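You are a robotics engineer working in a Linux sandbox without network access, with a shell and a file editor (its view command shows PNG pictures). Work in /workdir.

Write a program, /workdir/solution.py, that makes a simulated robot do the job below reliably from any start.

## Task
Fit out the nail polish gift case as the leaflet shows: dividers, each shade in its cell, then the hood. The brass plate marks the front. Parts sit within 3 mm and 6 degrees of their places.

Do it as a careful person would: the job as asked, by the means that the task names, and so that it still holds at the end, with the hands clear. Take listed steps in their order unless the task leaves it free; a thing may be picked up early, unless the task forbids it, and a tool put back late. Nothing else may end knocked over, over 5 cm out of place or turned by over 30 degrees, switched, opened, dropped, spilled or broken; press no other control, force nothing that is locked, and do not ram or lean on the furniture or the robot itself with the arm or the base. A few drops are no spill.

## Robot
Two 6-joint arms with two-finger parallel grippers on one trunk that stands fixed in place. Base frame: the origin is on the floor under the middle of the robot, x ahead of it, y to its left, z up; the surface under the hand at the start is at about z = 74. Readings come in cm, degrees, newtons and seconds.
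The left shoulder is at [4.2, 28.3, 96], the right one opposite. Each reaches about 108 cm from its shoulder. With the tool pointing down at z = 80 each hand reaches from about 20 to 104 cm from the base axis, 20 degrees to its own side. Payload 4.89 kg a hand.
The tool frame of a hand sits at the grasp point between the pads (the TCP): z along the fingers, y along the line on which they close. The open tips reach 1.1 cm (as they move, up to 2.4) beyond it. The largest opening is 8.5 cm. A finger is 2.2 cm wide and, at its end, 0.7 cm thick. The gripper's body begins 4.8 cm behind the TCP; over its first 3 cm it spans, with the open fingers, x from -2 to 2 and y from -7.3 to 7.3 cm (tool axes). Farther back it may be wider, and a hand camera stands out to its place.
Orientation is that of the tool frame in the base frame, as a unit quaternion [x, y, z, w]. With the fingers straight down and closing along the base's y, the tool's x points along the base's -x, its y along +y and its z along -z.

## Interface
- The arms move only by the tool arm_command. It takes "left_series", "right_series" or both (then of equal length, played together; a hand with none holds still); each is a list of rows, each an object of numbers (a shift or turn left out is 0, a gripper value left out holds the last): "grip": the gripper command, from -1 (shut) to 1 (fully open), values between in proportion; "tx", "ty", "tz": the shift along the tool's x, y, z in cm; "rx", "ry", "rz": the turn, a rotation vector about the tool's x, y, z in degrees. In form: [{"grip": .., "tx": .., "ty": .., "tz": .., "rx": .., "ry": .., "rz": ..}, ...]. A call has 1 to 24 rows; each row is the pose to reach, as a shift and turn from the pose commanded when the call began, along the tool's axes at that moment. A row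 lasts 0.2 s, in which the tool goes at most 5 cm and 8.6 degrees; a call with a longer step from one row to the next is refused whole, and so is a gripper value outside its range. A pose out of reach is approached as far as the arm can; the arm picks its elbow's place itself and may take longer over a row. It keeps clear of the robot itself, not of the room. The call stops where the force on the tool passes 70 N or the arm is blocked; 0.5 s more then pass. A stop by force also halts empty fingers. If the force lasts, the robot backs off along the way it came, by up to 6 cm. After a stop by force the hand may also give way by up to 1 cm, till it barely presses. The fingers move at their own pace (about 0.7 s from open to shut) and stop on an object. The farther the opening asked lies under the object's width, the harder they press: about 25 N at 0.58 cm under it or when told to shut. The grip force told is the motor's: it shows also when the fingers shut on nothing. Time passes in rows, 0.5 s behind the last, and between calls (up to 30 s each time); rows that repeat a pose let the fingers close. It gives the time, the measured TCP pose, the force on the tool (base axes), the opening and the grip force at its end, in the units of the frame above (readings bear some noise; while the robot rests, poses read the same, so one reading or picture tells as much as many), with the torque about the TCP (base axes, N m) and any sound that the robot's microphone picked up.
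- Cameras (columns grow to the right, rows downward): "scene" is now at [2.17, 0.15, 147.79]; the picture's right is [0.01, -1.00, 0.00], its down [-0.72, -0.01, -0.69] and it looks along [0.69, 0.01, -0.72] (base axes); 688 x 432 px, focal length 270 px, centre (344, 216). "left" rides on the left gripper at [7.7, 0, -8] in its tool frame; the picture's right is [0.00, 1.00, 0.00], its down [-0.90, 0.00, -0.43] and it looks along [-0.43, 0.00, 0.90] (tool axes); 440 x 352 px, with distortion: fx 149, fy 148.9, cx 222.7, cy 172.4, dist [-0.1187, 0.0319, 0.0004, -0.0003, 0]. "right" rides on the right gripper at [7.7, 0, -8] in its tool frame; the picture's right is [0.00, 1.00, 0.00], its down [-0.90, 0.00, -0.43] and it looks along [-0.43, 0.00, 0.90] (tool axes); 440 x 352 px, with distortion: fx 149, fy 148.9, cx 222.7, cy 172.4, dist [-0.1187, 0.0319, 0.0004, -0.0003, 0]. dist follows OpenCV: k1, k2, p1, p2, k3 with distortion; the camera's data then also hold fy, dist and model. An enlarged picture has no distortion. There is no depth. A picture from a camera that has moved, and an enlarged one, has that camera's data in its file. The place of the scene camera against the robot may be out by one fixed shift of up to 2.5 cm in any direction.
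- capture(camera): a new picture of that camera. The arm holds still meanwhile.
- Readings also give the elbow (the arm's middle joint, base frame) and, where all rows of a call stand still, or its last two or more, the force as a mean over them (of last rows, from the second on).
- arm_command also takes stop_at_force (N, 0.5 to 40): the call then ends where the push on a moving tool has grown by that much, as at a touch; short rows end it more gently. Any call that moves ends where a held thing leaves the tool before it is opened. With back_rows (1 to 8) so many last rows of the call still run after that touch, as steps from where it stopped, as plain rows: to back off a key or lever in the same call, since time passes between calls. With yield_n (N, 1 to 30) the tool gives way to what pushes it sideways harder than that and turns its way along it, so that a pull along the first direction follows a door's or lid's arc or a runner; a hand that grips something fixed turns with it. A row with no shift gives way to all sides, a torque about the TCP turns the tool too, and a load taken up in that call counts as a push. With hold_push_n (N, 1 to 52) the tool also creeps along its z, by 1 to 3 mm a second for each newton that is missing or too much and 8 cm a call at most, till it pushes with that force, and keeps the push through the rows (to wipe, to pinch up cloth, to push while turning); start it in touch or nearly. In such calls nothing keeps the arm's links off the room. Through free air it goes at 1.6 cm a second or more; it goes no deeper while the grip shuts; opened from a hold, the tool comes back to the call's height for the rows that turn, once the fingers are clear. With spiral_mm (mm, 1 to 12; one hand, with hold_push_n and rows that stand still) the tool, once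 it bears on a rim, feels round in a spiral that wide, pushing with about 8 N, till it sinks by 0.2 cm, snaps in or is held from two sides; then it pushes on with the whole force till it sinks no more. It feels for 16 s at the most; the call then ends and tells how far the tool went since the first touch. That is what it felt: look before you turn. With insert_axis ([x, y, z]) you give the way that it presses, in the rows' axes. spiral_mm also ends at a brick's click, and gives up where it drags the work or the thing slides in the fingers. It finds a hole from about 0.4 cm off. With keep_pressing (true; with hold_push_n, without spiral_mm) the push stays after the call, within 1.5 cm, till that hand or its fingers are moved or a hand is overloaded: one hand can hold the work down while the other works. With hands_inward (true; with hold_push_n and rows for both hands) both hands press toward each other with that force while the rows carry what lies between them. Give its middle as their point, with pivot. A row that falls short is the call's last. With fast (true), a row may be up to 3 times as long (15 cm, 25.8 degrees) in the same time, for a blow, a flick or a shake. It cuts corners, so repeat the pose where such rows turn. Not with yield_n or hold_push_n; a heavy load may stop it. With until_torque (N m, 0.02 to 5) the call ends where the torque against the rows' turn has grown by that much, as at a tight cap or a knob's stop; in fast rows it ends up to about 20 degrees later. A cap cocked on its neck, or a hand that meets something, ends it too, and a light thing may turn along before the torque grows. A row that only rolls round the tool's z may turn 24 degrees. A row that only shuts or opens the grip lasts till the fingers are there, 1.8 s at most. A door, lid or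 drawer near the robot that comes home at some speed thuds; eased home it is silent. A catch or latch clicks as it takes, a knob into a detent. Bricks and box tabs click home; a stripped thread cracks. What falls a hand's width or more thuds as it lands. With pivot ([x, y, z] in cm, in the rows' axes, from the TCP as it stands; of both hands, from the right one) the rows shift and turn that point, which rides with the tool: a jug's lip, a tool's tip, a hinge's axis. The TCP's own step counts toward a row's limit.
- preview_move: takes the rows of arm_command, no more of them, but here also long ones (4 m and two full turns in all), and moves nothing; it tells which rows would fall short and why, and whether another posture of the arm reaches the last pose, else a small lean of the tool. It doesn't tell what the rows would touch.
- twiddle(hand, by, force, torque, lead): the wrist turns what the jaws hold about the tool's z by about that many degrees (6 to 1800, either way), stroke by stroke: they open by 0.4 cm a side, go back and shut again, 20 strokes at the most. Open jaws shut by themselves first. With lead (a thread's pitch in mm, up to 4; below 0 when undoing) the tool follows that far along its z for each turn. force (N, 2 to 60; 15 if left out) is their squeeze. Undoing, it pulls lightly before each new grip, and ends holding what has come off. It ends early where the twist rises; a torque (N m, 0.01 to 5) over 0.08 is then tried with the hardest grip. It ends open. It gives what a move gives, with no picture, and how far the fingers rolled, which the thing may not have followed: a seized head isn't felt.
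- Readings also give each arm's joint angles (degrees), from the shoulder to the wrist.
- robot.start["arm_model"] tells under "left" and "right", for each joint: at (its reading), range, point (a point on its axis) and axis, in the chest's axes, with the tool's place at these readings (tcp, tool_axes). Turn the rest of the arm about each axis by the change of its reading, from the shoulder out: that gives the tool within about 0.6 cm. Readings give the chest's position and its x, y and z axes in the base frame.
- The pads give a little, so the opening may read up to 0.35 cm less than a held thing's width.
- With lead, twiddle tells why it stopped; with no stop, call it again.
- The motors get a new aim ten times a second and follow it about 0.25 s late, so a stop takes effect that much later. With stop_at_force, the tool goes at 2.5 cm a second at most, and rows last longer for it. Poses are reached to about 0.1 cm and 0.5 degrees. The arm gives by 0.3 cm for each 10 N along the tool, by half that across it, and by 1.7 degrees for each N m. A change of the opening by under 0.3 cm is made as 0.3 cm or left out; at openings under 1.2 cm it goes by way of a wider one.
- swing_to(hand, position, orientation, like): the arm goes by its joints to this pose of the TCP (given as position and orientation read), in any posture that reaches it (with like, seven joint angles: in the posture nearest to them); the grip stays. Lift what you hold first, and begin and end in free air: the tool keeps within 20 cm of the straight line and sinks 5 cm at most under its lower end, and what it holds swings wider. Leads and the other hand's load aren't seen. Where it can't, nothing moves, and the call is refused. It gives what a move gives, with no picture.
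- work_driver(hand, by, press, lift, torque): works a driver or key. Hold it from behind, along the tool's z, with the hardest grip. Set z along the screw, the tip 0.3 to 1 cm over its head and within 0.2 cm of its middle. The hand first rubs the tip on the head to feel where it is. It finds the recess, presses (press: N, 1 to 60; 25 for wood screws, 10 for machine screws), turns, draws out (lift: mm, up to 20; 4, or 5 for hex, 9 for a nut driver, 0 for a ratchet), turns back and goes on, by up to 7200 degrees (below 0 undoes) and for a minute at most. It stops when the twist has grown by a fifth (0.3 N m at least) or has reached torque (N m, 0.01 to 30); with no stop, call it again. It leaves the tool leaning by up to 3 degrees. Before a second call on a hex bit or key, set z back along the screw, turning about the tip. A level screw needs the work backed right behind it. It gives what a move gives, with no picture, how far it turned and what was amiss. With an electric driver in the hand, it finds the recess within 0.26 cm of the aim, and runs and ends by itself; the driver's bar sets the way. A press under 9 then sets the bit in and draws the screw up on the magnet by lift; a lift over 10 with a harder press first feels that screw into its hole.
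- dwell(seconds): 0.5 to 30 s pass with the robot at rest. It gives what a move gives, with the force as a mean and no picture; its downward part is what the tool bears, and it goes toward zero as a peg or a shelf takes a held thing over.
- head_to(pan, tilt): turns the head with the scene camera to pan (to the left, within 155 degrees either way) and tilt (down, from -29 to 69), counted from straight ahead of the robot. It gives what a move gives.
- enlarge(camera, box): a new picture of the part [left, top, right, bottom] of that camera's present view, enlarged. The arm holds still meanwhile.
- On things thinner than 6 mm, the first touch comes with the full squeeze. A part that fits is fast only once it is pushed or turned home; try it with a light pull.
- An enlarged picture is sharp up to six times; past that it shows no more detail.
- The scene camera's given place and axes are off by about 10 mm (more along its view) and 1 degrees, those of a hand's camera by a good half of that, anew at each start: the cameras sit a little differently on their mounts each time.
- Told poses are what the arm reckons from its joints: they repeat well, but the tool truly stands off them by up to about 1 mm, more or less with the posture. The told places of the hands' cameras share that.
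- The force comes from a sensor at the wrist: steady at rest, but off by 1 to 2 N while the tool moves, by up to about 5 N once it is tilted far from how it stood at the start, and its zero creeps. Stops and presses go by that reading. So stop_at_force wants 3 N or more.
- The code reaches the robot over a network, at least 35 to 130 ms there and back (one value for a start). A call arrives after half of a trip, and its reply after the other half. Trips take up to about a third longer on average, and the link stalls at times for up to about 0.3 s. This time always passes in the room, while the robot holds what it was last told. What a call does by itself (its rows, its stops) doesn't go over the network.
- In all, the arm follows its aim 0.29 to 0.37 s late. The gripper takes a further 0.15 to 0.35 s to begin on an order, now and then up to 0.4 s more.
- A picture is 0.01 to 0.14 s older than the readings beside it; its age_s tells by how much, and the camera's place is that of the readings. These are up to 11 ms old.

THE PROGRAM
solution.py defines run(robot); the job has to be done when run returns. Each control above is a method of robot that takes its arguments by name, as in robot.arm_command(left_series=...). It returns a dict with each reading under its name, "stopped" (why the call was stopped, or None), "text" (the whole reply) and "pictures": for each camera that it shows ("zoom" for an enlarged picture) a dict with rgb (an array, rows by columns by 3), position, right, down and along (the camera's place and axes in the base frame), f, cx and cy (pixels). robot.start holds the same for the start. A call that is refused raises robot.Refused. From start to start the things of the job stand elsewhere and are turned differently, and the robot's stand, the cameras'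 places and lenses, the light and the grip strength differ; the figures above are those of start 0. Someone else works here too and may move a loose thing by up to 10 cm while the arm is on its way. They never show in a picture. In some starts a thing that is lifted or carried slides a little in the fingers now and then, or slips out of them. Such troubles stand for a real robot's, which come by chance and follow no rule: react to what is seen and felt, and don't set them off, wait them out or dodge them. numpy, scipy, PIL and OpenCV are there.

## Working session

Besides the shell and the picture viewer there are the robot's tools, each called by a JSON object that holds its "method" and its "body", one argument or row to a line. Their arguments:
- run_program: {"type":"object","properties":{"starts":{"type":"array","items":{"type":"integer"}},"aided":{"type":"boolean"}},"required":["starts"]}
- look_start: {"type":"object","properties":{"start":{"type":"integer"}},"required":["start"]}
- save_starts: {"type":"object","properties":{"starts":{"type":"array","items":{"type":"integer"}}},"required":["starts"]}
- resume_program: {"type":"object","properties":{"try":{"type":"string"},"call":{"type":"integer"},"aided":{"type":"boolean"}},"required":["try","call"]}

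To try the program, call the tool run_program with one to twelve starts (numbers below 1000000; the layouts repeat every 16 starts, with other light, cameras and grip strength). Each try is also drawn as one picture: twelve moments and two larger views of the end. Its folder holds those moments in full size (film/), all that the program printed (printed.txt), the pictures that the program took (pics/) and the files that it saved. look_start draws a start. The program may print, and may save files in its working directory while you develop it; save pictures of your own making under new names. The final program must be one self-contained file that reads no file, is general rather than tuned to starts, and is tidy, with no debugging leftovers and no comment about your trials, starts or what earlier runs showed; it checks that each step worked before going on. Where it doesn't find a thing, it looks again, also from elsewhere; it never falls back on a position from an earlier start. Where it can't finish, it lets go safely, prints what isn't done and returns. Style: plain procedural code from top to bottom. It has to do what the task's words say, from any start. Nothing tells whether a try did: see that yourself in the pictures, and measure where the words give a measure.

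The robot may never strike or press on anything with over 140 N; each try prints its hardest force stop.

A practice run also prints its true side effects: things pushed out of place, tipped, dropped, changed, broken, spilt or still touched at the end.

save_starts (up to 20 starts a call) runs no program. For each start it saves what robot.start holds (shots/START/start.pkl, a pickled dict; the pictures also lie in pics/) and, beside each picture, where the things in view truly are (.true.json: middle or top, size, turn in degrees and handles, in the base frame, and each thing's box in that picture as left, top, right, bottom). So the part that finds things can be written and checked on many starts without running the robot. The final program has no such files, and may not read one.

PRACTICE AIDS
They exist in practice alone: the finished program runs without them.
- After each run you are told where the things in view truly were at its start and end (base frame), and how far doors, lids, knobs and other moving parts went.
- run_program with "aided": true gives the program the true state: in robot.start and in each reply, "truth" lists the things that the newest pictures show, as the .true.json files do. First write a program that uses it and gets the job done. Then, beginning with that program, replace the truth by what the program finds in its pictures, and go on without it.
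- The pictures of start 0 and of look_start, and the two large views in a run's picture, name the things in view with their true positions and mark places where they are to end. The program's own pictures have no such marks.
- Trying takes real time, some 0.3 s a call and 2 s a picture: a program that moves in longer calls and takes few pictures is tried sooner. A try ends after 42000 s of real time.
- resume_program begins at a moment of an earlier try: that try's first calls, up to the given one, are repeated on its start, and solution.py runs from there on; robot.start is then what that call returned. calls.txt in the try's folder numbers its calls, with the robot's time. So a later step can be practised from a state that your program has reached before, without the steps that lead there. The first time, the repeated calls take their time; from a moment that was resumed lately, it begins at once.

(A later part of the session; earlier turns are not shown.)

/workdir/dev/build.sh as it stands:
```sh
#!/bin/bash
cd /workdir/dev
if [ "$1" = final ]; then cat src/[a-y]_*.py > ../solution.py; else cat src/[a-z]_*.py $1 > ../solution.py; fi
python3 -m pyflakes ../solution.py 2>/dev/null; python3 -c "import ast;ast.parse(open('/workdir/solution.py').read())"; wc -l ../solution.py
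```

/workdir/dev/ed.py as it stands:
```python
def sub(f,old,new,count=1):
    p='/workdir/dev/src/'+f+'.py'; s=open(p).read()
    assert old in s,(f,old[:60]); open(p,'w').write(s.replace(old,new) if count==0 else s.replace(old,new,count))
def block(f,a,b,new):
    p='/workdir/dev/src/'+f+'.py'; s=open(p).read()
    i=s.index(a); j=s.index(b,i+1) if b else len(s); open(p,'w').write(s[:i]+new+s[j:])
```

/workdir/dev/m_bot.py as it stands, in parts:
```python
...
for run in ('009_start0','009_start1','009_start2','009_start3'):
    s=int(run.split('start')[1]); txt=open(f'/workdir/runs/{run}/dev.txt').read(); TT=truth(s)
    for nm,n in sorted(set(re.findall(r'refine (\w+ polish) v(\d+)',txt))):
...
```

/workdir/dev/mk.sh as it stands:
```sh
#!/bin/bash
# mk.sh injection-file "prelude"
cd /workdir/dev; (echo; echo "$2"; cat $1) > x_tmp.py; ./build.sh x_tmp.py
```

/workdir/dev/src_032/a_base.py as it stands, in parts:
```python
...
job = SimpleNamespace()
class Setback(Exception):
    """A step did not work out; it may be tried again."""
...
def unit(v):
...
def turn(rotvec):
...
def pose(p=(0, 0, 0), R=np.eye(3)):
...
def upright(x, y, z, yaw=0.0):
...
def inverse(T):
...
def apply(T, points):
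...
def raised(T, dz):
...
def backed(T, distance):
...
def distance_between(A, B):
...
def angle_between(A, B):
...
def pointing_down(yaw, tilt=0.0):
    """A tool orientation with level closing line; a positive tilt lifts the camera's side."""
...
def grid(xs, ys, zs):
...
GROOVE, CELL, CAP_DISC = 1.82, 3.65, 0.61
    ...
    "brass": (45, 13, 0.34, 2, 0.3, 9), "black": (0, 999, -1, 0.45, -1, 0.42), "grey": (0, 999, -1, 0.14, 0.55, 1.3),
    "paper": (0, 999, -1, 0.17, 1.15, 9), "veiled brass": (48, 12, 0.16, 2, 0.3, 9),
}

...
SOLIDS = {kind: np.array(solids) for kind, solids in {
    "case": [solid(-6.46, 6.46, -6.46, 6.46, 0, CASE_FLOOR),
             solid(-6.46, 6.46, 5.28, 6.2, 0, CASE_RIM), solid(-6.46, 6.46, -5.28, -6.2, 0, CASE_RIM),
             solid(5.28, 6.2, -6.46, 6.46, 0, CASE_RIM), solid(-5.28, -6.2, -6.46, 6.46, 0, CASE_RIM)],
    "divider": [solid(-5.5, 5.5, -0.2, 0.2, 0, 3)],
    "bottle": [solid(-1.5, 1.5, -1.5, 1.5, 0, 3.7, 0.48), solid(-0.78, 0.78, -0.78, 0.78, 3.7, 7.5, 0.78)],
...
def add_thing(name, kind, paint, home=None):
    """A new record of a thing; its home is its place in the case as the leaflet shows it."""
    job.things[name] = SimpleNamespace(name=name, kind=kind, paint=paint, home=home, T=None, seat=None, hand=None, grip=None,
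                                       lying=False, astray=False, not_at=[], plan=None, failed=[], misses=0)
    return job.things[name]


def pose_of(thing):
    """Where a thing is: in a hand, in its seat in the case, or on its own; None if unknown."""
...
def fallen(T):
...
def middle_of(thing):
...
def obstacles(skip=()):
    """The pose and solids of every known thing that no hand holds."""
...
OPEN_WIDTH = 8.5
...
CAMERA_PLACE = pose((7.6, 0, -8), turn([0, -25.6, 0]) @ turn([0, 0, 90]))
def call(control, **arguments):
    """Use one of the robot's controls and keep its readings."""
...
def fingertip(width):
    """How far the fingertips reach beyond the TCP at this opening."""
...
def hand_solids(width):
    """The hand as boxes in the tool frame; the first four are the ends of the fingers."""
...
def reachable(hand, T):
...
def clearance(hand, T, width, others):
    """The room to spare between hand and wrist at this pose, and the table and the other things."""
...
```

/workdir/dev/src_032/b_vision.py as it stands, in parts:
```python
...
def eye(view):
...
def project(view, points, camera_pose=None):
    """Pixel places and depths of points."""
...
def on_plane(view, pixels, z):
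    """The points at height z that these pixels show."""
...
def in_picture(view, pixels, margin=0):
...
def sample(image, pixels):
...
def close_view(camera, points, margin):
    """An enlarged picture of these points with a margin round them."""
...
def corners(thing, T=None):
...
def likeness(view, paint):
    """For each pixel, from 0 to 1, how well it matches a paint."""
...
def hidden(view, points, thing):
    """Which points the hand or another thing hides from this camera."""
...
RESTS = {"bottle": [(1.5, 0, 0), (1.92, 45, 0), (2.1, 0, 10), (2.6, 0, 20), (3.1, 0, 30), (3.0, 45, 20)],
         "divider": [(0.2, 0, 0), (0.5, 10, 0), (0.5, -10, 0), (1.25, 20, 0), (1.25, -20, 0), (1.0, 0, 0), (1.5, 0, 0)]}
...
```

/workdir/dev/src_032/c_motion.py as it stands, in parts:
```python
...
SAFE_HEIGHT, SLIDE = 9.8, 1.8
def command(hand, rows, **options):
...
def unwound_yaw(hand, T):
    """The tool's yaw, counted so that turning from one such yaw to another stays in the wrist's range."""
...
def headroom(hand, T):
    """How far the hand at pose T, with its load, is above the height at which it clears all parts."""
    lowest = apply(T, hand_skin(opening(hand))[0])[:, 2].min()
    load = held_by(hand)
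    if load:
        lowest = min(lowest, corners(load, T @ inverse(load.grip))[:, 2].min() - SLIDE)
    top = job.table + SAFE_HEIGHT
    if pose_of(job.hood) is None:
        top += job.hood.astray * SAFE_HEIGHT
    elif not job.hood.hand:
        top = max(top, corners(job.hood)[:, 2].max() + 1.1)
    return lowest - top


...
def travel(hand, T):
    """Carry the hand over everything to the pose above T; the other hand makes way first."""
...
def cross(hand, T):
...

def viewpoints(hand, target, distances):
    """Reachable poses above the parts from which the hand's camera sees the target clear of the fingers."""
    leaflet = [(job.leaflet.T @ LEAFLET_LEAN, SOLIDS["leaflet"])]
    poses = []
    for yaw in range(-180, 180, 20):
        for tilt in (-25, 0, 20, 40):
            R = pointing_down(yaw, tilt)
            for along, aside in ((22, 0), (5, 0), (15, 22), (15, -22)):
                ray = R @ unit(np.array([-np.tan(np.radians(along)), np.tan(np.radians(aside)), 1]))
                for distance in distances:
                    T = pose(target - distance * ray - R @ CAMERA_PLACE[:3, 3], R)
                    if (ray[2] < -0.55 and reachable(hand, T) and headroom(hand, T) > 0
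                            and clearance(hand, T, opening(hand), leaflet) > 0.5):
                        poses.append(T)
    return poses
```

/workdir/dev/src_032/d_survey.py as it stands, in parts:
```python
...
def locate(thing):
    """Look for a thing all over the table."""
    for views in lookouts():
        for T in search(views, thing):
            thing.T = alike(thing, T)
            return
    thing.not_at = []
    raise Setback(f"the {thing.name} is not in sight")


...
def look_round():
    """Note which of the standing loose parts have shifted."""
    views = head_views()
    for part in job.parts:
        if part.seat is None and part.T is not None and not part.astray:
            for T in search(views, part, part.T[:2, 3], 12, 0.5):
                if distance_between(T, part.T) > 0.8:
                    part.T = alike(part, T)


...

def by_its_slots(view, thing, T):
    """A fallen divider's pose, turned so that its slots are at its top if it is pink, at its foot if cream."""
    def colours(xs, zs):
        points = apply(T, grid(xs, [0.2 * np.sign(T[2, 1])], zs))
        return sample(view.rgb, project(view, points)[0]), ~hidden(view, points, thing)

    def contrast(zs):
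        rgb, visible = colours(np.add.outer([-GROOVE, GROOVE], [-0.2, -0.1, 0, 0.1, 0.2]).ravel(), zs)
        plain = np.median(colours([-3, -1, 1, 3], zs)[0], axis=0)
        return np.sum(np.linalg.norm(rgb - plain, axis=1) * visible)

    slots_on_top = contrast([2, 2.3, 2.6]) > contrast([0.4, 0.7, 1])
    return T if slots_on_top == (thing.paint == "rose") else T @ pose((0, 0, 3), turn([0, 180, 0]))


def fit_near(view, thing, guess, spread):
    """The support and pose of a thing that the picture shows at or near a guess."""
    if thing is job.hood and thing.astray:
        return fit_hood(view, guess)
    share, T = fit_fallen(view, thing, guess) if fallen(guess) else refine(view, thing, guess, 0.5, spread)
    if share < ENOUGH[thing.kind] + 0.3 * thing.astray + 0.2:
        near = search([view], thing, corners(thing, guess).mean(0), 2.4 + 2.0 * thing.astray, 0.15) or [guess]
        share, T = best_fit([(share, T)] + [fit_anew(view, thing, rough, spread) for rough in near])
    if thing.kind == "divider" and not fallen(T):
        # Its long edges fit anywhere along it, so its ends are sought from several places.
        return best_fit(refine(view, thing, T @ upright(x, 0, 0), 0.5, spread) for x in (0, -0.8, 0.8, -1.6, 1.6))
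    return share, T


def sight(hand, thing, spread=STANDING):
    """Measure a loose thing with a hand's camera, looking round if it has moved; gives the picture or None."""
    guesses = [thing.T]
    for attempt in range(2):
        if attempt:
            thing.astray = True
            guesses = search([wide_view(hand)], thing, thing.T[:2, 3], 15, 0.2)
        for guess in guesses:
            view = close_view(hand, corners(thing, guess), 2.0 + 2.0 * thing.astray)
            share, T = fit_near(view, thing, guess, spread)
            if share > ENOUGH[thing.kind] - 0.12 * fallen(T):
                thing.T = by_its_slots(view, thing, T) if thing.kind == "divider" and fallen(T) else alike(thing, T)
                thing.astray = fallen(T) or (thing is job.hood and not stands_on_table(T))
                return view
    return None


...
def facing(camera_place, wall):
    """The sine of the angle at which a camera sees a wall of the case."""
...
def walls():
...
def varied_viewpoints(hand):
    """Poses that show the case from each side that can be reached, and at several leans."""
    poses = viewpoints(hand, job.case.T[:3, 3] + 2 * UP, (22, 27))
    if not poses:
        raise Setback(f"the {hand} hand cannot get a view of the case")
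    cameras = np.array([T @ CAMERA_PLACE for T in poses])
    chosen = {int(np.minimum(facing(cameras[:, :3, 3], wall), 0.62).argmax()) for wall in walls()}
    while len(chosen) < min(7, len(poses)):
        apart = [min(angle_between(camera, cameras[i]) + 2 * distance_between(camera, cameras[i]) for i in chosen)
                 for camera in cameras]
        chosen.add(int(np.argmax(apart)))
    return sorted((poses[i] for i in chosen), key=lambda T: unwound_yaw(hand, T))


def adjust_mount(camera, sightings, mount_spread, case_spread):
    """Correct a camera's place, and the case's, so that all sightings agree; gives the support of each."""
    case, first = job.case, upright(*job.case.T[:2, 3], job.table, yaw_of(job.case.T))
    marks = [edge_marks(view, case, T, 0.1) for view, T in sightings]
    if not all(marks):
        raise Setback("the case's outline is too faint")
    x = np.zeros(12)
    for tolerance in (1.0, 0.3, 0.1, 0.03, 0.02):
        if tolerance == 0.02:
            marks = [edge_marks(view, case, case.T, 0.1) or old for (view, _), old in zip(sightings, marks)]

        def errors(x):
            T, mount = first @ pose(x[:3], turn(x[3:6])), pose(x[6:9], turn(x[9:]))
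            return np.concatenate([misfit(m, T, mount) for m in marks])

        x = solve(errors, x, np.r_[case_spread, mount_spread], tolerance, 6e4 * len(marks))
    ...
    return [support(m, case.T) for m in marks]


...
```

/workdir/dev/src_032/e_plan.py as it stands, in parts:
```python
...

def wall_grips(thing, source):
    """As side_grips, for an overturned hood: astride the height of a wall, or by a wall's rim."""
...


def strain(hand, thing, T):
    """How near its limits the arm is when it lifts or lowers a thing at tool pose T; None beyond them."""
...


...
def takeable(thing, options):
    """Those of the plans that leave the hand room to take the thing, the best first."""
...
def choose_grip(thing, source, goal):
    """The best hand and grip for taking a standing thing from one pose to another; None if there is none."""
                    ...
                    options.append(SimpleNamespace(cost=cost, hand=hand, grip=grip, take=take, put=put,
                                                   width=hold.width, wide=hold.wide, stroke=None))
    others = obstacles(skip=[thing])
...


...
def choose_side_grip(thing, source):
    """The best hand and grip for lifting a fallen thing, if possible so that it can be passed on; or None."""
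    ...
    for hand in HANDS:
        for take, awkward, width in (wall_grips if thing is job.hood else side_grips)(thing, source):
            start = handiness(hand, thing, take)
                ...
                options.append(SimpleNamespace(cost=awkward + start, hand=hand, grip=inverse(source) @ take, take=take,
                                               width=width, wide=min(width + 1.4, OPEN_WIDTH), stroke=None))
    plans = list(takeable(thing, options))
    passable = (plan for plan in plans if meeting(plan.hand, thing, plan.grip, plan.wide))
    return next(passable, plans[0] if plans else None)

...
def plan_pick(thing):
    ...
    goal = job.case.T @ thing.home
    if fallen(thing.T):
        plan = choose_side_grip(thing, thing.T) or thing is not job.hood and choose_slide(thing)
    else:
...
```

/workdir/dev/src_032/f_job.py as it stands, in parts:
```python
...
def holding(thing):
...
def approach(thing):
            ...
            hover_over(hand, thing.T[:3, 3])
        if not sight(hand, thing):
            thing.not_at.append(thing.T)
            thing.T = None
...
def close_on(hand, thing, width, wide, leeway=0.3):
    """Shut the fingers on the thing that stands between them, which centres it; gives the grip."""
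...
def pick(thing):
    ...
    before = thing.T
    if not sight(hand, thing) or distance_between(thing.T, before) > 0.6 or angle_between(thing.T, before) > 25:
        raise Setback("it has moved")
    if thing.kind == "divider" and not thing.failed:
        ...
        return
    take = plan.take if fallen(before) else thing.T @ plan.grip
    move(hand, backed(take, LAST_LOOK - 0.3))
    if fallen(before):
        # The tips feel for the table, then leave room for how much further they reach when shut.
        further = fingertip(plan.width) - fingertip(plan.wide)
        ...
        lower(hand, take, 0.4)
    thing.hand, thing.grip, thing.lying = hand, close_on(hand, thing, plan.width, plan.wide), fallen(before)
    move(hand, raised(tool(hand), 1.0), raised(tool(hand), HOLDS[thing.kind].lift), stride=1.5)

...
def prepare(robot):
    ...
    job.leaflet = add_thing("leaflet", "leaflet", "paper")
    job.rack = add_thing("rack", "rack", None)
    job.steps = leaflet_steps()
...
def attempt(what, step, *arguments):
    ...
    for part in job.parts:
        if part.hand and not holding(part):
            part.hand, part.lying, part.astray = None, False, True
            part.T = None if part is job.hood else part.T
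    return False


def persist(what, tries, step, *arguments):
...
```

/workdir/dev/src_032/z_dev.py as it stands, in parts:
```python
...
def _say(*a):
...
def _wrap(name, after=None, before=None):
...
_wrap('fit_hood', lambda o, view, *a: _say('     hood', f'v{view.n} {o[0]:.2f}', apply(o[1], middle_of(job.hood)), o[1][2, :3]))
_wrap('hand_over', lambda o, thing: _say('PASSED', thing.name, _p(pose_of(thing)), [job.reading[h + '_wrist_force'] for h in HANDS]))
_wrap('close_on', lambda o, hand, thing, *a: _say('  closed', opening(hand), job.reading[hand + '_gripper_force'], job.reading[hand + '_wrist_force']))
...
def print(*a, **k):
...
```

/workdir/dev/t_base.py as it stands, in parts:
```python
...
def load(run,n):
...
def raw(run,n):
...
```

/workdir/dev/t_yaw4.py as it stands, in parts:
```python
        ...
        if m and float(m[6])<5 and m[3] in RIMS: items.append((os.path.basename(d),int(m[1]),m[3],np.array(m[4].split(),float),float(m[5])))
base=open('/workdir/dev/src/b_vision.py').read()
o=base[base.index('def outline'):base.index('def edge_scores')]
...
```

```bash
cd /workdir; grep -v "refine\|scan" runs/032_start65/dev.txt | cut -c1-170 | awk -F'[[ ]' '$2>=78 && $2<=104' | head -30; cd dev; python3 - <<'E'
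exec(open('t_base.py').read())
import os
out=[]
for f in sorted(glob.glob('/workdir/runs/032_start65/view_*.pkl')):
    n=int(f[-8:-4])
    if n<84: continue
    v=load('032_start65',n); p,d=project(v,np.array([[73.6,-1.8,76.3]]))
    if in_picture(v,p,20)[0]:
        r=9*v.focal[0]/d[0]; out.append((r,n,cv2.resize(cv2.getRectSubPix(raw('032_start65',n),(int(2*r),int(2*r)),tuple(p[0])),(400,400),interpolation=cv2.INTER_CUBIC)))
print([(int(r),n) for r,n,_ in out])
out=sorted(out,key=lambda o:-o[0]); sel=[out[0],out[len(out)//3],out[2*len(out)//3]]
cv2.imwrite('a.png',np.hstack([o[2] for o in sel]))
E
```

```text
[78 t140]   sight left front pink divider True [ 74.49 -17.04  74.64] yaw 89.87 tilt 0.01
[78 t140]   rack [ 76.49 -17.04  74.04] yaw 89.87 tilt 0.01
[81 t145]   closed 0.4 29.7 [-1.1, 0.8, 0.0]
[82 t146] BEGIN front pink divider left
[83 t146]    STOP arm_command stopped in row 9 (left hand): the held thing left the tool; the commanded pose is now the measured o [[-0.6, -0.2, 0.0]]
[83 t146]    TEXT heard: thud
[83 t149] PRINT front pink divider: the left hand was stopped: stopped in row 9 (left hand): the held thing left the tool; the commanded pose is now the measured one
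[83 t149] BEGIN front pink divider None
[83 t149]   plan front pink divider right [ 74.49 -17.26  78.38] yaw -90.13 tilt 10.00 cost 1.04 w 0.4 stroke None
[87 t159]    TRUE moved pink divider [73.6 -1.8 76.3] -92.0 90 from [76.1 -0.4 76.1]
[88 t159]   sight right front pink divider False [ 74.49 -17.04  74.64] yaw 89.87 tilt 0.01
[88 t159] PRINT front pink divider: it is not where it was
[92 t164] ROUND left cream divider [ 78.5 -17.3]; right cream divider [ 82.4 -17.2]; yellow polish [ 61.8 -10.4]; orange polish [ 91.4 -10.4]; red polish [86.   7.6]; gre
[92 t164] BEGIN front pink divider None
[95 t164] BEGIN front pink divider None
[95 t164]   plan front pink divider left [82.65  6.   77.78] yaw 180.00 tilt 10.00 cost 2.2 w 0.4 stroke None
[101 t175]      fallen v101 0.15 [71.73 -8.04 75.29] [-0.   -0.94 -0.34]
[101 t175]      fallen v101 0.15 [71.83 -7.85 75.54] [ 0. -1. -0.]
[102 t175]      fallen v102 0.17 [71.87 -8.34 75.29] [ 0.   -0.94 -0.34]
[102 t175]   sight left front pink divider False [82.88  6.   74.04] yaw -0.00 tilt 0.00
[102 t175] PRINT front pink divider: it is not where it was
[102 t175] BEGIN front pink divider None
[(80, 88), (64, 91), (62, 92), (64, 94), (62, 95), (56, 100), (214, 101), (193, 102), (64, 106), (62, 107), (68, 111), (64, 115), (62, 116), (64, 120), (64, 123), (62, 124), (55, 129), (64, 133), (62, 134), (64, 136), (62, 137), (33, 140), (64, 145), (62, 146), (33, 148), (56, 151), (64, 155), (62, 156), (34, 158), (54, 163), (171, 164), (199, 165), (64, 169), (62, 170), (34, 172), (84, 176), (64, 179), (62, 180), (64, 182), (62, 183), (33, 185), (84, 189), (64, 192), (62, 193), (33, 195), (42, 199), (213, 200), (200, 201)]
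```

View /workdir/dev/a.png

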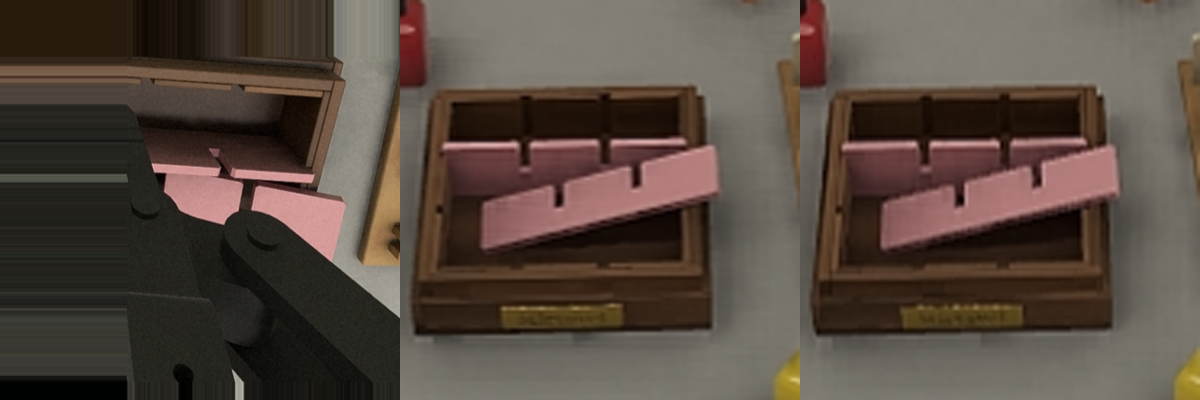

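```bash
cd /workdir/dev
python3 - <<'E'
exec(open('t_base.py').read())
import re
R=[];F=[];W=[]
for st in range(61,73):
    run=f'032_start{st}'; t=open(f'/workdir/runs/{run}/dev.txt').read()
    n=int(re.findall(r'\[(\d+) t\d+\]\s+sight \w+ right cream divider True',t+'[78 t1] sight left right cream divider True')[0]); v=load(run,n)
    def col(P):
        px=project(v,P)[0]; k=in_picture(v,px)&~hidden(v,P,job.rack); return sample(v.hsv,px[k]) if k.any() else np.zeros((0,3))
    R.append(col(apply(job.rack.T,np.vstack([grid([-5.5,5.5],np.linspace(-8,8,9),[0.6]),grid([-3,0,3],[-6.5,-5.5,-2.5,2.5,5.5,6.5],[1.3])]))))
    n=int(re.findall(r'\[(\d+) t\d+\]\s+sight \w+ case True',t[t.index('SURVEY'):])[0]); v=load(run,n)
    F.append(col(apply(job.case.T,grid(np.linspace(-4,4,6),np.linspace(-4,4,6),[0.6]))))
for X in (R,F): print(np.percentile(np.vstack(X),[3,15,50,85,97],axis=0).T)
E
```

```text
[[ 27.41  29.12  31.22  36.29 264.43]
 [  0.01   0.36   0.43   0.47   0.58]
 [  0.33   0.76   1.1    1.23   1.32]]
[[ 16.34  20.43  22.93  25.46 349.57]
 [  0.23   0.27   0.36   0.44   0.48]
 [  0.38   0.47   0.58   0.76   1.42]]
```

```bash
cd /workdir/dev; python3 - <<'E'
from ed import *
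sub('a_base','''"veiled brass": (48, 12, 0.16, 2, 0.3, 9),
''','''"veiled brass": (48, 12, 0.16, 2, 0.3, 9), "beech": (31, 9, 0.33, 0.62, 0.5, 9),
''')
sub('f_job','add_thing("rack", "rack", None)','add_thing("rack", "rack", "beech")')
sub('a_base','lying=False, astray=False,','lying=False, astray=False, lodged=False,')
s=open('src/b_vision.py').read()
s+='''

# ------------------------------------------------------------------ finding a part that has lodged somewhere

def entries(origins, rays, solids):
    """How far along each ray it enters each of these solids; infinite where it misses."""
    depths = []
    for box in solids:
        half = box[3:6] - [0.2 * box[6], 0.2 * box[6], 0]
        middles = [(box[k] - origins[..., k]) / rays[..., k] for k in range(3)]
        spans = [half[k] / abs(rays[..., k]) for k in range(3)]
        first, last = np.max(np.subtract(middles, spans), axis=0), np.min(np.add(middles, spans), axis=0)
        depths.append(np.where((first < last) & (first > 0), first, np.inf))
    return np.array(depths)


def clues(view, thing):
    """Rays through a picture: how far each runs free, and how much its colour speaks for each solid of the thing."""
    pixels = grid(np.arange(2, view.size[0] - 2, 4), np.arange(2, view.size[1] - 2, 4), [0])[:, :2]
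    camera = eye(view)[:3, 3]
    reach = on_plane(view, pixels, job.table) - camera
    rays, free, usual = unit(reach), np.linalg.norm(reach, axis=1), sample(likeness(view, "grey"), pixels)
    backdrop = [(T, solids, (known.paint, "black" if known.kind == "bottle" else known.paint))
                for known in job.things.values() if known is not job.hood
                for T, solids in obstacles(skip=[thing] + [rest for rest in job.things.values() if rest is not known])]
    for T, solids, paints in backdrop + [(view.tool, hand_solids(view.width)[:-1], ("paper", "paper"))]:
        for k, depth in enumerate(entries(apply(inverse(T), camera), rays @ T[:3, :3], solids)):
            paint, nearer = paints[min(k, 1)], depth < free
            usual = np.where(nearer, np.nan if paint == "paper" else sample(likeness(view, paint), pixels), usual)
            free = np.minimum(free, depth)
    matches = np.array([sample(likeness(view, paint), pixels) for paint in (thing.paint, "black")])
    area = (4 * (free - 1) / view.focal[0]) ** 2 * (rays @ eye(view)[:3, 2]) ** 3
    return SimpleNamespace(camera=camera, rays=rays, free=free,
                           gains=np.nan_to_num(matches - np.maximum(usual, 0.2 * (1 - matches))) * area)


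def explained(clue, thing, places, turns, chosen):
    """For each pose of the thing, the area in one picture that speaks for it less the area that speaks against it."""
    origins = ((clue.camera - places)[:, None] @ turns).astype(np.float32)
    depths = entries(origins, (clue.rays[chosen] @ turns).astype(np.float32), SOLIDS[thing.kind].astype(np.float32))
    nearest = depths.min(0)
    gains = np.where(depths[0] == nearest, *clue.gains[:, chosen])
    return np.sum(gains * (nearest < clue.free[chosen] + 0.2), axis=1)


def fit_lodged(views, thing):
    """The pose, however tilted, in which a part explains most of its paint in these pictures, and that area in each."""
    chance, body, all_clues = np.random.default_rng(0), SOLIDS[thing.kind][0], [clues(view, thing) for view in views]
    guesses = []
    for clue in all_clues:
        odds = np.maximum(clue.gains[0], 1e-9) ** 2
        rays = clue.rays[chance.choice(len(odds), 1500, p=odds / odds.sum())]
        guesses.append(clue.camera + rays * (job.table + chance.uniform(0, 7, (1500, 1)) - clue.camera[2]) / rays[:, 2:])
    R = Rotation.random(1500 * len(views), chance)
    centres = np.vstack(guesses) + R.apply(body[3:6] * chance.uniform(-0.7, 0.7, (len(R), 3)))
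    for scatter in (1.2, 1.0, 0.7, 0.5, 0.35, 0.25, 0.15, 0.1, 0.05, 0.05):
        places, areas = centres - R.apply(body[:3]), []
        for clue in all_clues:
            aside = np.linalg.norm(np.cross(clue.rays[:, None], centres[::len(R) // 20] - clue.camera), axis=2).min(1)
            near = np.flatnonzero(aside < 7)
            chosen = chance.permutation(near)[:int(400 + 60 / scatter)]
            areas.append(explained(clue, thing, places, R.as_matrix(), chosen) * len(near) / max(len(chosen), 1))
        best = np.argsort(-np.sum(areas, axis=0))[:int(20 + 100 * scatter)]
        T, picks = pose(places[best[0]], R[best[0]].as_matrix()), np.r_[best, chance.choice(best, 900)]
        jitter = scatter * chance.normal(size=(len(picks), 6)) * chance.uniform(size=(len(picks), 1))
        jitter[:len(best)] = 0
        centres, R = centres[picks] + jitter[:, :3], R[picks] * Rotation.from_rotvec(jitter[:, 3:] * TUMBLE[thing.kind], True)
    return T, np.array(areas)[:, best[0]]
'''
s=s.replace('''def entries(origins''','''# How far a part may turn about each of its axes for each cm that its outline moves.
TUMBLE = {"divider": (60, 15, 15), "bottle": (25, 25, 50)}


def entries(origins''')
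open('src/b_vision.py','w').write(s)

block('d_survey','def by_its_slots','def fit_near','''def by_its_slots(views, thing, T):
    """A fallen divider's pose, turned so that its slots are at its top if it is pink, at its foot if cream."""
    def colours(view, xs, zs):
        points = apply(T, grid(xs, [0.2 * np.sign(apply(inverse(T), eye(view)[:3, 3])[1])], zs))
        return sample(view.rgb, project(view, points)[0]), ~hidden(view, points, thing)

    def contrast(view, zs):
        rgb, visible = colours(view, np.add.outer([-GROOVE, GROOVE], [-0.2, -0.1, 0, 0.1, 0.2]).ravel(), zs)
        plain = np.median(colours(view, [-3, -1, 1, 3], zs)[0], axis=0)
        squarely = abs(unit(apply(inverse(T), eye(view)[:3, 3]))[1])
        return np.sum(np.linalg.norm(rgb - plain, axis=1) * visible) * squarely ** 2

    slots_on_top = sum(contrast(view, [2, 2.3, 2.6]) - contrast(view, [0.4, 0.7, 1]) for view in views) > 0
    return T if slots_on_top == (thing.paint == "rose") else T @ pose((0, 0, 3), turn([0, 180, 0]))


def spread_out(poses, chosen, count):
    """The chosen tool poses and more of them, each as unlike the others as can be."""
    cameras, chosen = [T @ CAMERA_PLACE for T in poses], set(chosen)
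    while len(chosen) < min(count, len(poses)):
        apart = [min(angle_between(camera, cameras[i]) + 2 * distance_between(camera, cameras[i]) for i in chosen)
                 for camera in cameras]
        chosen.add(int(np.argmax(apart)))
    return [poses[i] for i in chosen]


def find_lodged(thing, place):
    """Look from several sides whether a dropped divider or bottle has lodged at this place; tells whether it has."""
    if thing.kind not in TUMBLE or not thing.astray:
        return False
    hand, target, views = "left" if place[1] > 0 else "right", np.r_[place[:2], job.table + 2], []
    poses = viewpoints(hand, target, (23, 27), 0.75)
    heights = [unit((T @ CAMERA_PLACE)[:3, 3] - target)[2] for T in poses]
    for T in sorted(spread_out(poses, np.argsort(heights)[-1:], 4), key=lambda T: unwound_yaw(hand, T)):
        travel(hand, T)
        views.append(close_view(hand, [target], 12))
    if len(views) < 3:
        return False
    T, areas = fit_lodged(views, thing)
    if np.median(areas) > 3:
        thing.T, thing.lodged = by_its_slots(views, thing, T) if thing.kind == "divider" else T, True
    return thing.lodged


''')
sub('d_survey','by_its_slots(view, thing, T) if thing.kind == "divider" and fallen(T)','by_its_slots([view], thing, T) if thing.kind == "divider" and fallen(T)')
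block('d_survey','    cameras = np.array([T @ CAMERA_PLACE for T in poses])','def adjust_mount','''    cameras = np.array([(T @ CAMERA_PLACE)[:3, 3] for T in poses])
    chosen = [int(np.minimum(facing(cameras, wall), 0.62).argmax()) for wall in walls()]
    return sorted(spread_out(poses, chosen, 7), key=lambda T: unwound_yaw(hand, T))


''')
sub('d_survey','''    """Look for a thing all over the table."""
''','''    """Look for a thing all over the table; a dropped one is first sought in the case."""
    if thing.astray and find_lodged(thing, job.case.T[:3, 3]):
        return
''')
sub('c_motion','def viewpoints(hand, target, distances):','def viewpoints(hand, target, distances, steepness=0.55):')
sub('c_motion','ray[2] < -0.55 and','ray[2] < -steepness and')
sub('c_motion','''    if pose_of(job.hood) is None:
        top += job.hood.astray * SAFE_HEIGHT
    elif not job.hood.hand:
        top = max(top, corners(job.hood)[:, 2].max() + 1.1)
''','''    for part in job.parts:
        if part.astray and pose_of(part) is None:
            top = max(top, job.table + SAFE_HEIGHT + (9.8 if part is job.hood else 3.0))
        elif (part is job.hood or part.lodged) and not part.hand and pose_of(part) is not None:
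            top = max(top, corners(part)[:, 2].max() + 1.1)
''')

block('e_plan','def wall_grips','def strain','''# Places at which a part can be pinched however it lies: a frame whose y is the fingers' line, the width there,
# and how far past it the fingertips may reach.
ALONG_Z = turn([90, 0, 0])
PINCHES = {
    "divider": [(pose((x, 0, 1.5), ALONG_Z), 3.0, (0.9, 0.3)) for x in (0, -2.7, 2.7, -4.3, 4.3)]
               + [(pose((x, 0, z)), 0.4, (0.9,)) for x in (0, -3.5, 3.5, -4.6, 4.6) for z in (0.7, 2.3)],
    "bottle": [(upright(0, 0, 1.9, yaw), 3.0, (0.9, 0, -0.6)) for yaw in (0, 90)]
              + [(upright(0, 0, 6.2, yaw), 1.5, (0.9,)) for yaw in range(0, 180, 15)],
    "hood": [(upright(0, 0, 0, yaw) @ place, span, (1.9,)) for yaw in (0, 90, 180, 270)
             for place, span in ((pose((6.44, 0, 3.4), ALONG_Z), 6.8), (pose((0, 6.3, 0)), 0.28))],
}


def pinches(thing, source):
    """As side_grips, for a part that has lodged somewhere or an overturned hood."""
    for (place, span, reaches), yaw, tilt in product(PINCHES[thing.kind], (0, 180), range(0, 360, 15)):
        take = source @ place @ pose(R=pointing_down(yaw, tilt))
        for reach in reaches if take[2, 2] < -0.6 else ():
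            lever = np.linalg.norm(place[:3, 3] - SOLIDS[thing.kind][0, :3])
            yield backed(take, fingertip(span) - reach), 8 * (1 + take[2, 2]) + lever / 5 - reach, span


''')
sub('e_plan','(wall_grips if thing is job.hood else side_grips)','(pinches if thing is job.hood or thing.lodged else side_grips)')
sub('e_plan','''    plans = list(takeable(thing, options))
''','''    whole = [(source, SOLIDS[thing.kind])] * thing.lodged
    plans = [plan for plan in takeable(thing, options) if clearance(plan.hand, plan.take, plan.wide, whole) > 0]
''')
sub('e_plan','width=hold.width, wide=hold.wide, stroke=None))','width=hold.width, wide=hold.wide, stroke=None, lying=False))')
sub('e_plan','wide=min(width + 1.4, OPEN_WIDTH), stroke=None))','wide=min(width + 1.4, OPEN_WIDTH), stroke=None, lying=True))')
sub('e_plan','''    if fallen(thing.T):
        plan = choose_side_grip''','''    if thing.lodged:
        plan = not fallen(thing.T) and choose_grip(thing, thing.T, goal) or choose_side_grip(thing, thing.T)
    elif fallen(thing.T):
        plan = choose_side_grip''')

sub('f_job','''        if not sight(hand, thing):
            thing.not_at''','''        if not (thing.lodged or sight(hand, thing) or find_lodged(thing, thing.T[:3, 3])):
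            thing.not_at''')
sub('f_job','''    if not sight(hand, thing) or distance_between(thing.T, before) > 0.6 or angle_between(thing.T, before) > 25:
''','''    if not (thing.lodged or sight(hand, thing)) or distance_between(thing.T, before) > 0.6 or angle_between(thing.T, before) > 25:
''')
sub('f_job','take = plan.take if fallen(before) else','take = plan.take if plan.lying else')
sub('f_job','''    if fallen(before):
        # The tips''','''    if plan.lying:
        # The tips''')
sub('f_job','''close_on(hand, thing, plan.width, plan.wide), fallen(before)
''','''close_on(hand, thing, plan.width, plan.wide), plan.lying
    thing.lodged = False
''')
sub('f_job','''        if part.hand and not holding(part):
            part.hand, part.lying, part.astray = None, False, True
            part.T = None if part is job.hood else part.T
''','''        if part.hand and not holding(part):
            carried = part is job.hood or np.linalg.norm((pose_of(part) - part.T)[:2, 3]) > 6
            part.T, part.hand, part.lying, part.astray = None if carried else part.T, None, False, True
        elif part.lodged:
            part.T, part.lodged = None, False
''')
sub('z_dev','''_wrap('hand_over',''','''def _fl(o, views, thing):
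    t = [t for t in getattr(_D, 'now', []) if thing.kind in t['name'] and t['name'].startswith({'rose': 'pink'}.get(thing.paint, thing.paint))]
    m = apply(o[0], middle_of(thing)); t = min(t, key=lambda t: np.linalg.norm(m - t['centre'])) if t else dict(centre=m * 0, tilt=0)
    _say('LODGED', thing.name, [v.n for v in views], o[1], m, 'err', round(np.linalg.norm(m - t['centre']), 2), 'tilt', round(np.degrees(np.arccos(o[0][2, 2]))), t['tilt'])
_wrap('fit_lodged', _fl)
_wrap('hand_over',''')
E
cat > x_case.py <<'E'

# ---- DEV INJECTION: drop parts onto the case on purpose
_rng = None
_done = {}
_ins0 = insert
def insert(thing):
    global _rng
    if _rng is None: _rng = np.random.default_rng(int(abs(job.case.T[0, 3]) * 1000) + SEED)
    if not WANT(thing) or _done.get(thing.name, 0) >= TIMES: return _ins0(thing)
    _done[thing.name] = _done.get(thing.name, 0) + 1; h = thing.hand
    for _ in range(50):
        T = upright(*(job.case.T[:2, 3] + _rng.uniform(-4.5, 4.5, 2)), job.table, _rng.uniform(0, 360)) @ pose(R=turn([*_rng.normal(size=2) * 4, 0])) @ thing.grip
        if reachable(h, raised(T, 12)): break
    travel(h, T); _say('PRINT INJECT', thing.name)
    command(h, [{'grip': 0.0}]); call('dwell', seconds=1.0); command(h, [{'grip': -1.0}])
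    raise Setback('dropped on purpose')
_do0 = do_step
def do_step(parts):
    return parts[0].kind not in STOP and _do0(parts)
E
./mk.sh x_case.py "SEED=0; TIMES=1; WANT=lambda t: True; STOP=('hood',)"
```

```text
2137 ../solution.py
```

{"method": "run_program", "body": {
  "starts": [62],
  "aided": true
}}

```text
start 62: the program ran to its end; ended at 585 s after 254 calls; force stops 0; side effects: none; picture: runs/033_start62/film.png
truly, at the start (base frame, cm): gift case middle [64.2, -6.3, 75.6], turned 29.0 degrees; pink divider middle [70.5, -27.0, 76.1], turned -90.0 degrees; pink divider middle [74.5, -27.0, 76.1], turned -90.0 degrees; cream divider middle [78.5, -27.0, 76.1], turned -90.0 degrees; cream divider middle [82.5, -27.0, 76.1], turned -90.0 degrees; red polish bottle middle [78.3, -12.4, 77.7], turned -153.0 degrees; orange polish bottle middle [69.8, 26.2, 77.7], turned -105.0 degrees; yellow polish bottle middle [78.8, 7.8, 77.7], turned -71.0 degrees; pink polish bottle middle [79.8, 1.0, 77.7], turned 41.0 degrees; white polish bottle middle [77.6, 14.5, 77.7], turned -27.0 degrees; green polish bottle middle [91.0, -3.7, 77.7], turned -76.0 degrees; purple polish bottle middle [89.1, -11.5, 77.7], turned 21.0 degrees; blue polish bottle middle [81.1, -6.0, 77.7], turned -69.0 degrees; teal polish bottle middle [53.4, 9.4, 77.7], turned 156.0 degrees; clear hood middle [72.4, -46.1, 78.4], turned -136.0 degrees
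truly, at the end (base frame, cm): gift case middle [64.1, -6.3, 75.6], turned 29.0 degrees; pink divider middle [63.2, -4.8, 76.1], turned 29.0 degrees; pink divider middle [75.1, -11.7, 74.2], turned -91.0 degrees; cream divider middle [78.5, -27.0, 76.1], turned -90.0 degrees; cream divider middle [82.5, -27.0, 76.1], turned -90.0 degrees; red polish bottle middle [78.4, -12.4, 77.7], turned -154.0 degrees; orange polish bottle middle [69.8, 26.2, 77.7], turned -105.0 degrees; yellow polish bottle middle [78.8, 7.8, 77.7], turned -71.0 degrees; pink polish bottle middle [79.8, 1.0, 77.7], turned 41.0 degrees; white polish bottle middle [77.6, 14.5, 77.7], turned -27.0 degrees; green polish bottle middle [91.0, -3.7, 77.7], turned -76.0 degrees; purple polish bottle middle [89.1, -11.5, 77.7], turned 21.0 degrees; blue polish bottle middle [81.1, -6.0, 77.7], turned -69.0 degrees; teal polish bottle middle [53.4, 9.4, 77.7], turned 156.0 degrees; clear hood middle [72.4, -46.1, 78.4], turned -136.0 degrees
back pink divider: dropped on purpose
front pink divider: dropped on purpose
front pink divider: no hand can take it from where it is
front pink divider: no hand can take it from where it is
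front pink divider: no hand can take it from where it is
front pink divider: no hand can take it from where it is
front pink divider: no hand can take it from where it is
front pink divider: no hand can take it from where it is
front pink divider: no hand can take it from where it is
front pink divider: no hand can take it from where it is
front pink divider: no hand can take it from where it is
front pink divider: no hand can take it from where it is
front pink divider: no hand can take it from where it is
Not done: front pink divider, left cream divider, right cream divider, yellow polish, orange polish, red polish, green polish, white polish, pink polish, teal polish, blue polish, purple polish, hood
```

```bash
cd /workdir; grep -E "PRINT|LODGED|PASSED|DOWN|HOME|MISS|SCORE" runs/033_start62/dev.txt | cut -c1-170 | head -70
```

```text
[59 t117] PRINT INJECT back pink divider
[62 t122] PRINT back pink divider: dropped on purpose
[71 t140] LODGED back pink divider [65, 67, 69, 71] [30.64 32.81 31.54 31.51] [65.2  -3.99 76.48] err 0.15 tilt 98 84
[89 t192] PASSED back pink divider [58.5  -0.97 95.03] yaw -134.24 tilt 44.16 [[0.9, -0.3, -1.6], [-0.9, -0.7, -1.2]]
[96 t215] DOWN back pink divider [65.   16.   74.07] yaw -0.00 tilt 0.00
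[122 t262] HOME back pink divider [ 0.03 -0.02 -0.02]
[137 t296] PRINT INJECT front pink divider
[140 t300] PRINT front pink divider: dropped on purpose
[149 t320] LODGED front pink divider [143, 145, 147, 149] [23.21 20.9  29.86 22.63] [ 75.07 -11.77  74.39] err 0.2 tilt 89 90
[150 t328] PRINT front pink divider: no hand can take it from where it is
[162 t349] LODGED front pink divider [156, 158, 160, 162] [23.46 20.68 29.72 22.45] [ 75.13 -11.81  74.3 ] err 0.15 tilt 91 90
[163 t356] PRINT front pink divider: no hand can take it from where it is
[171 t372] LODGED front pink divider [165, 167, 169, 171] [23.93 20.44 29.91 21.23] [ 75.12 -11.84  74.38] err 0.23 tilt 90 90
[172 t380] PRINT front pink divider: no hand can take it from where it is
[180 t396] LODGED front pink divider [174, 176, 178, 180] [24.13 20.57 29.36 22.  ] [ 75.13 -11.77  74.38] err 0.2 tilt 89 90
[181 t404] PRINT front pink divider: no hand can take it from where it is
[189 t420] LODGED front pink divider [183, 185, 187, 189] [23.24 21.21 29.67 22.24] [ 75.12 -11.85  74.25] err 0.15 tilt 87 90
[190 t428] PRINT front pink divider: no hand can take it from where it is
[202 t449] LODGED front pink divider [196, 198, 200, 202] [24.18 20.55 29.15 22.5 ] [ 75.15 -11.76  74.24] err 0.09 tilt 93 90
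[203 t456] PRINT front pink divider: no hand can take it from where it is
[211 t473] LODGED front pink divider [205, 207, 209, 211] [24.15 21.3  29.3  21.18] [ 75.13 -11.78  74.31] err 0.14 tilt 92 90
[212 t480] PRINT front pink divider: no hand can take it from where it is
[220 t497] LODGED front pink divider [214, 216, 218, 220] [23.83 21.26 29.41 22.83] [ 75.11 -11.81  74.27] err 0.13 tilt 91 90
[221 t504] PRINT front pink divider: no hand can take it from where it is
[229 t520] LODGED front pink divider [223, 225, 227, 229] [23.51 20.71 30.21 21.35] [ 75.04 -11.84  74.5 ] err 0.33 tilt 90 90
[230 t528] PRINT front pink divider: no hand can take it from where it is
[242 t549] LODGED front pink divider [236, 238, 240, 242] [24.39 20.77 28.82 21.58] [ 75.17 -11.76  74.24] err 0.1 tilt 88 90
[243 t556] PRINT front pink divider: no hand can take it from where it is
[251 t573] LODGED front pink divider [245, 247, 249, 251] [23.88 20.52 29.62 22.95] [ 75.09 -11.76  74.35] err 0.16 tilt 90 90
[252 t580] PRINT front pink divider: no hand can take it from where it is
[253 t585] PRINT Not done: front pink divider, left cream divider, right cream divider, yellow polish, orange polish, red polish, green polish, white polish, pink polish,
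[253 t585] SCORE (40.72, 15, 'hood') (30.25, 44, 'orange polish') []
```

```bash
cd /workdir/dev; python3 - <<'E'
from ed import *
sub('d_survey','''    if np.median(areas) > 3:
        thing.T, thing.lodged = by_its_slots(views, thing, T) if thing.kind == "divider" else T, True
    return thing.lodged
''','''    if np.median(areas) < 3:
        return False
    thing.T = by_its_slots(views, thing, T) if thing.kind == "divider" else T
    middle, flat = apply(T, middle_of(thing)), 2 * RESTS[thing.kind][0][0]
    in_case = np.abs(apply(inverse(job.case.T), middle)[:2]).max() < 6.5
    thing.lodged = bool(in_case or corners(thing)[:, 2].max() > job.table + flat + 1)
    return True
''')
sub('d_survey','has lodged at this place; tells whether it has."""','has lodged near a place; tells whether it is there."""')
E
./mk.sh x_case.py "SEED=0; TIMES=1; WANT=lambda t: True; STOP=('hood',)"
```

```text
2141 ../solution.py
```

{"method": "run_program", "body": {
  "starts": [62,66],
  "aided": true
}}

```text
start 62: the program ran to its end; ended at 585 s after 254 calls; force stops 0; side effects: none; picture: runs/034_start62/film.png
truly, at the start (base frame, cm): gift case middle [64.2, -6.3, 75.6], turned 29.0 degrees; pink divider middle [70.5, -27.0, 76.1], turned -90.0 degrees; pink divider middle [74.5, -27.0, 76.1], turned -90.0 degrees; cream divider middle [78.5, -27.0, 76.1], turned -90.0 degrees; cream divider middle [82.5, -27.0, 76.1], turned -90.0 degrees; red polish bottle middle [78.3, -12.4, 77.7], turned -153.0 degrees; orange polish bottle middle [69.8, 26.2, 77.7], turned -105.0 degrees; yellow polish bottle middle [78.8, 7.8, 77.7], turned -71.0 degrees; pink polish bottle middle [79.8, 1.0, 77.7], turned 41.0 degrees; white polish bottle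 middle [77.6, 14.5, 77.7], turned -27.0 degrees; green polish bottle middle [91.0, -3.7, 77.7], turned -76.0 degrees; purple polish bottle middle [89.1, -11.5, 77.7], turned 21.0 degrees; blue polish bottle middle [81.1, -6.0, 77.7], turned -69.0 degrees; teal polish bottle middle [53.4, 9.4, 77.7], turned 156.0 degrees; clear hood middle [72.4, -46.1, 78.4], turned -136.0 degrees
truly, at the end (base frame, cm): gift case middle [64.2, -6.3, 75.6], turned 29.0 degrees; pink divider middle [63.3, -4.7, 76.1], turned 29.0 degrees; pink divider middle [65.0, -7.2, 76.1], turned -146.0 degrees; cream divider middle [78.5, -27.0, 76.1], turned -90.0 degrees; cream divider middle [82.5, -27.0, 76.1], turned -90.0 degrees; red polish bottle middle [78.3, -12.4, 77.7], turned -153.0 degrees; orange polish bottle middle [69.8, 26.2, 77.7], turned -105.0 degrees; yellow polish bottle middle [78.8, 7.8, 77.7], turned -71.0 degrees; pink polish bottle middle [79.8, 1.0, 77.7], turned 41.0 degrees; white polish bottle middle [77.6, 14.5, 77.7], turned -27.0 degrees; green polish bottle middle [91.0, -3.7, 77.7], turned -76.0 degrees; purple polish bottle middle [89.1, -11.5, 77.7], turned 21.0 degrees; blue polish bottle middle [81.1, -6.0, 77.7], turned -69.0 degrees; teal polish bottle middle [53.4, 9.4, 77.7], turned 156.0 degrees; clear hood middle [72.4, -46.1, 78.4], turned -136.0 degrees
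back pink divider: dropped on purpose
front pink divider: dropped on purpose
front pink divider: no hand can take it from where it is
front pink divider: no hand can take it from where it is
front pink divider: no hand can take it from where it is
front pink divider: no hand can take it from where it is
front pink divider: no hand can take it from where it is
front pink divider: no hand can take it from where it is
front pink divider: no hand can take it from where it is
front pink divider: no hand can take it from where it is
front pink divider: no hand can take it from where it is
front pink divider: no hand can take it from where it is
front pink divider: no hand can take it from where it is
Not done: front pink divider, left cream divider, right cream divider, yellow polish, orange polish, red polish, green polish, white polish, pink polish, teal polish, blue polish, purple polish, hood

start 66: the program ran to its end; ended at 657 s after 273 calls; force stops 0; side effects: none; picture: runs/034_start66/film.png
truly, at the start (base frame, cm): gift case middle [75.7, -0.2, 75.6], turned 98.0 degrees; pink divider middle [75.5, -17.0, 76.1], turned -90.0 degrees; pink divider middle [79.5, -17.0, 76.1], turned -90.0 degrees; cream divider middle [83.5, -17.0, 76.1], turned -90.0 degrees; cream divider middle [87.5, -17.0, 76.1], turned -90.0 degrees; red polish bottle middle [74.8, 14.2, 77.7], turned 18.0 degrees; orange polish bottle middle [85.9, 19.1, 77.7], turned -4.0 degrees; yellow polish bottle middle [68.5, -21.3, 77.7], turned -100.0 degrees; pink polish bottle middle [90.3, -1.5, 77.7], turned 100.0 degrees; white polish bottle middle [89.9, 9.3, 77.7], turned -70.0 degrees; green polish bottle middle [61.9, 16.1, 77.7], turned -7.0 degrees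; purple polish bottle middle [67.5, 32.3, 77.7], turned 11.0 degrees; blue polish bottle middle [76.7, 32.0, 77.7], turned -177.0 degrees; teal polish bottle middle [94.5, 25.2, 77.7], turned 84.0 degrees; clear hood middle [79.4, -33.7, 78.4], turned 156.0 degrees
truly, at the end (base frame, cm): gift case middle [75.7, -0.1, 75.6], turned 98.0 degrees; pink divider middle [75.4, -0.2, 74.8], turned 137.0 degrees; pink divider middle [77.5, 0.2, 76.5], turned -82.0 degrees; cream divider middle [83.5, -17.0, 76.1], turned -90.0 degrees; cream divider middle [87.5, -17.0, 76.1], turned -90.0 degrees; red polish bottle middle [74.8, 14.2, 77.7], turned 18.0 degrees; orange polish bottle middle [85.9, 19.1, 77.7], turned -4.0 degrees; yellow polish bottle middle [68.5, -21.3, 77.7], turned -100.0 degrees; pink polish bottle middle [90.3, -1.5, 77.7], turned 100.0 degrees; white polish bottle middle [89.9, 9.3, 77.7], turned -70.0 degrees; green polish bottle middle [61.9, 16.1, 77.7], turned -7.0 degrees; purple polish bottle middle [67.5, 32.3, 77.7], turned 11.0 degrees; blue polish bottle middle [76.7, 32.0, 77.7], turned -177.0 degrees; teal polish bottle middle [94.5, 25.2, 77.7], turned 84.0 degrees; clear hood middle [79.4, -33.7, 78.4], turned 156.0 degrees
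back pink divider: dropped on purpose
back pink divider: no hand can take it from where it is
back pink divider: no hand can take it from where it is
back pink divider: no hand can take it from where it is
front pink divider: dropped on purpose
back pink divider: no hand can take it from where it is
back pink divider: no hand can take it from where it is
back pink divider: no hand can take it from where it is
back pink divider: no hand can take it from where it is
back pink divider: no hand can take it from where it is
back pink divider: no hand can take it from where it is
back pink divider: no hand can take it from where it is
back pink divider: no hand can take it from where it is
Not done: back pink divider, left cream divider, right cream divider, yellow polish, orange polish, red polish, green polish, white polish, pink polish, teal polish, blue polish, purple polish, hood
```

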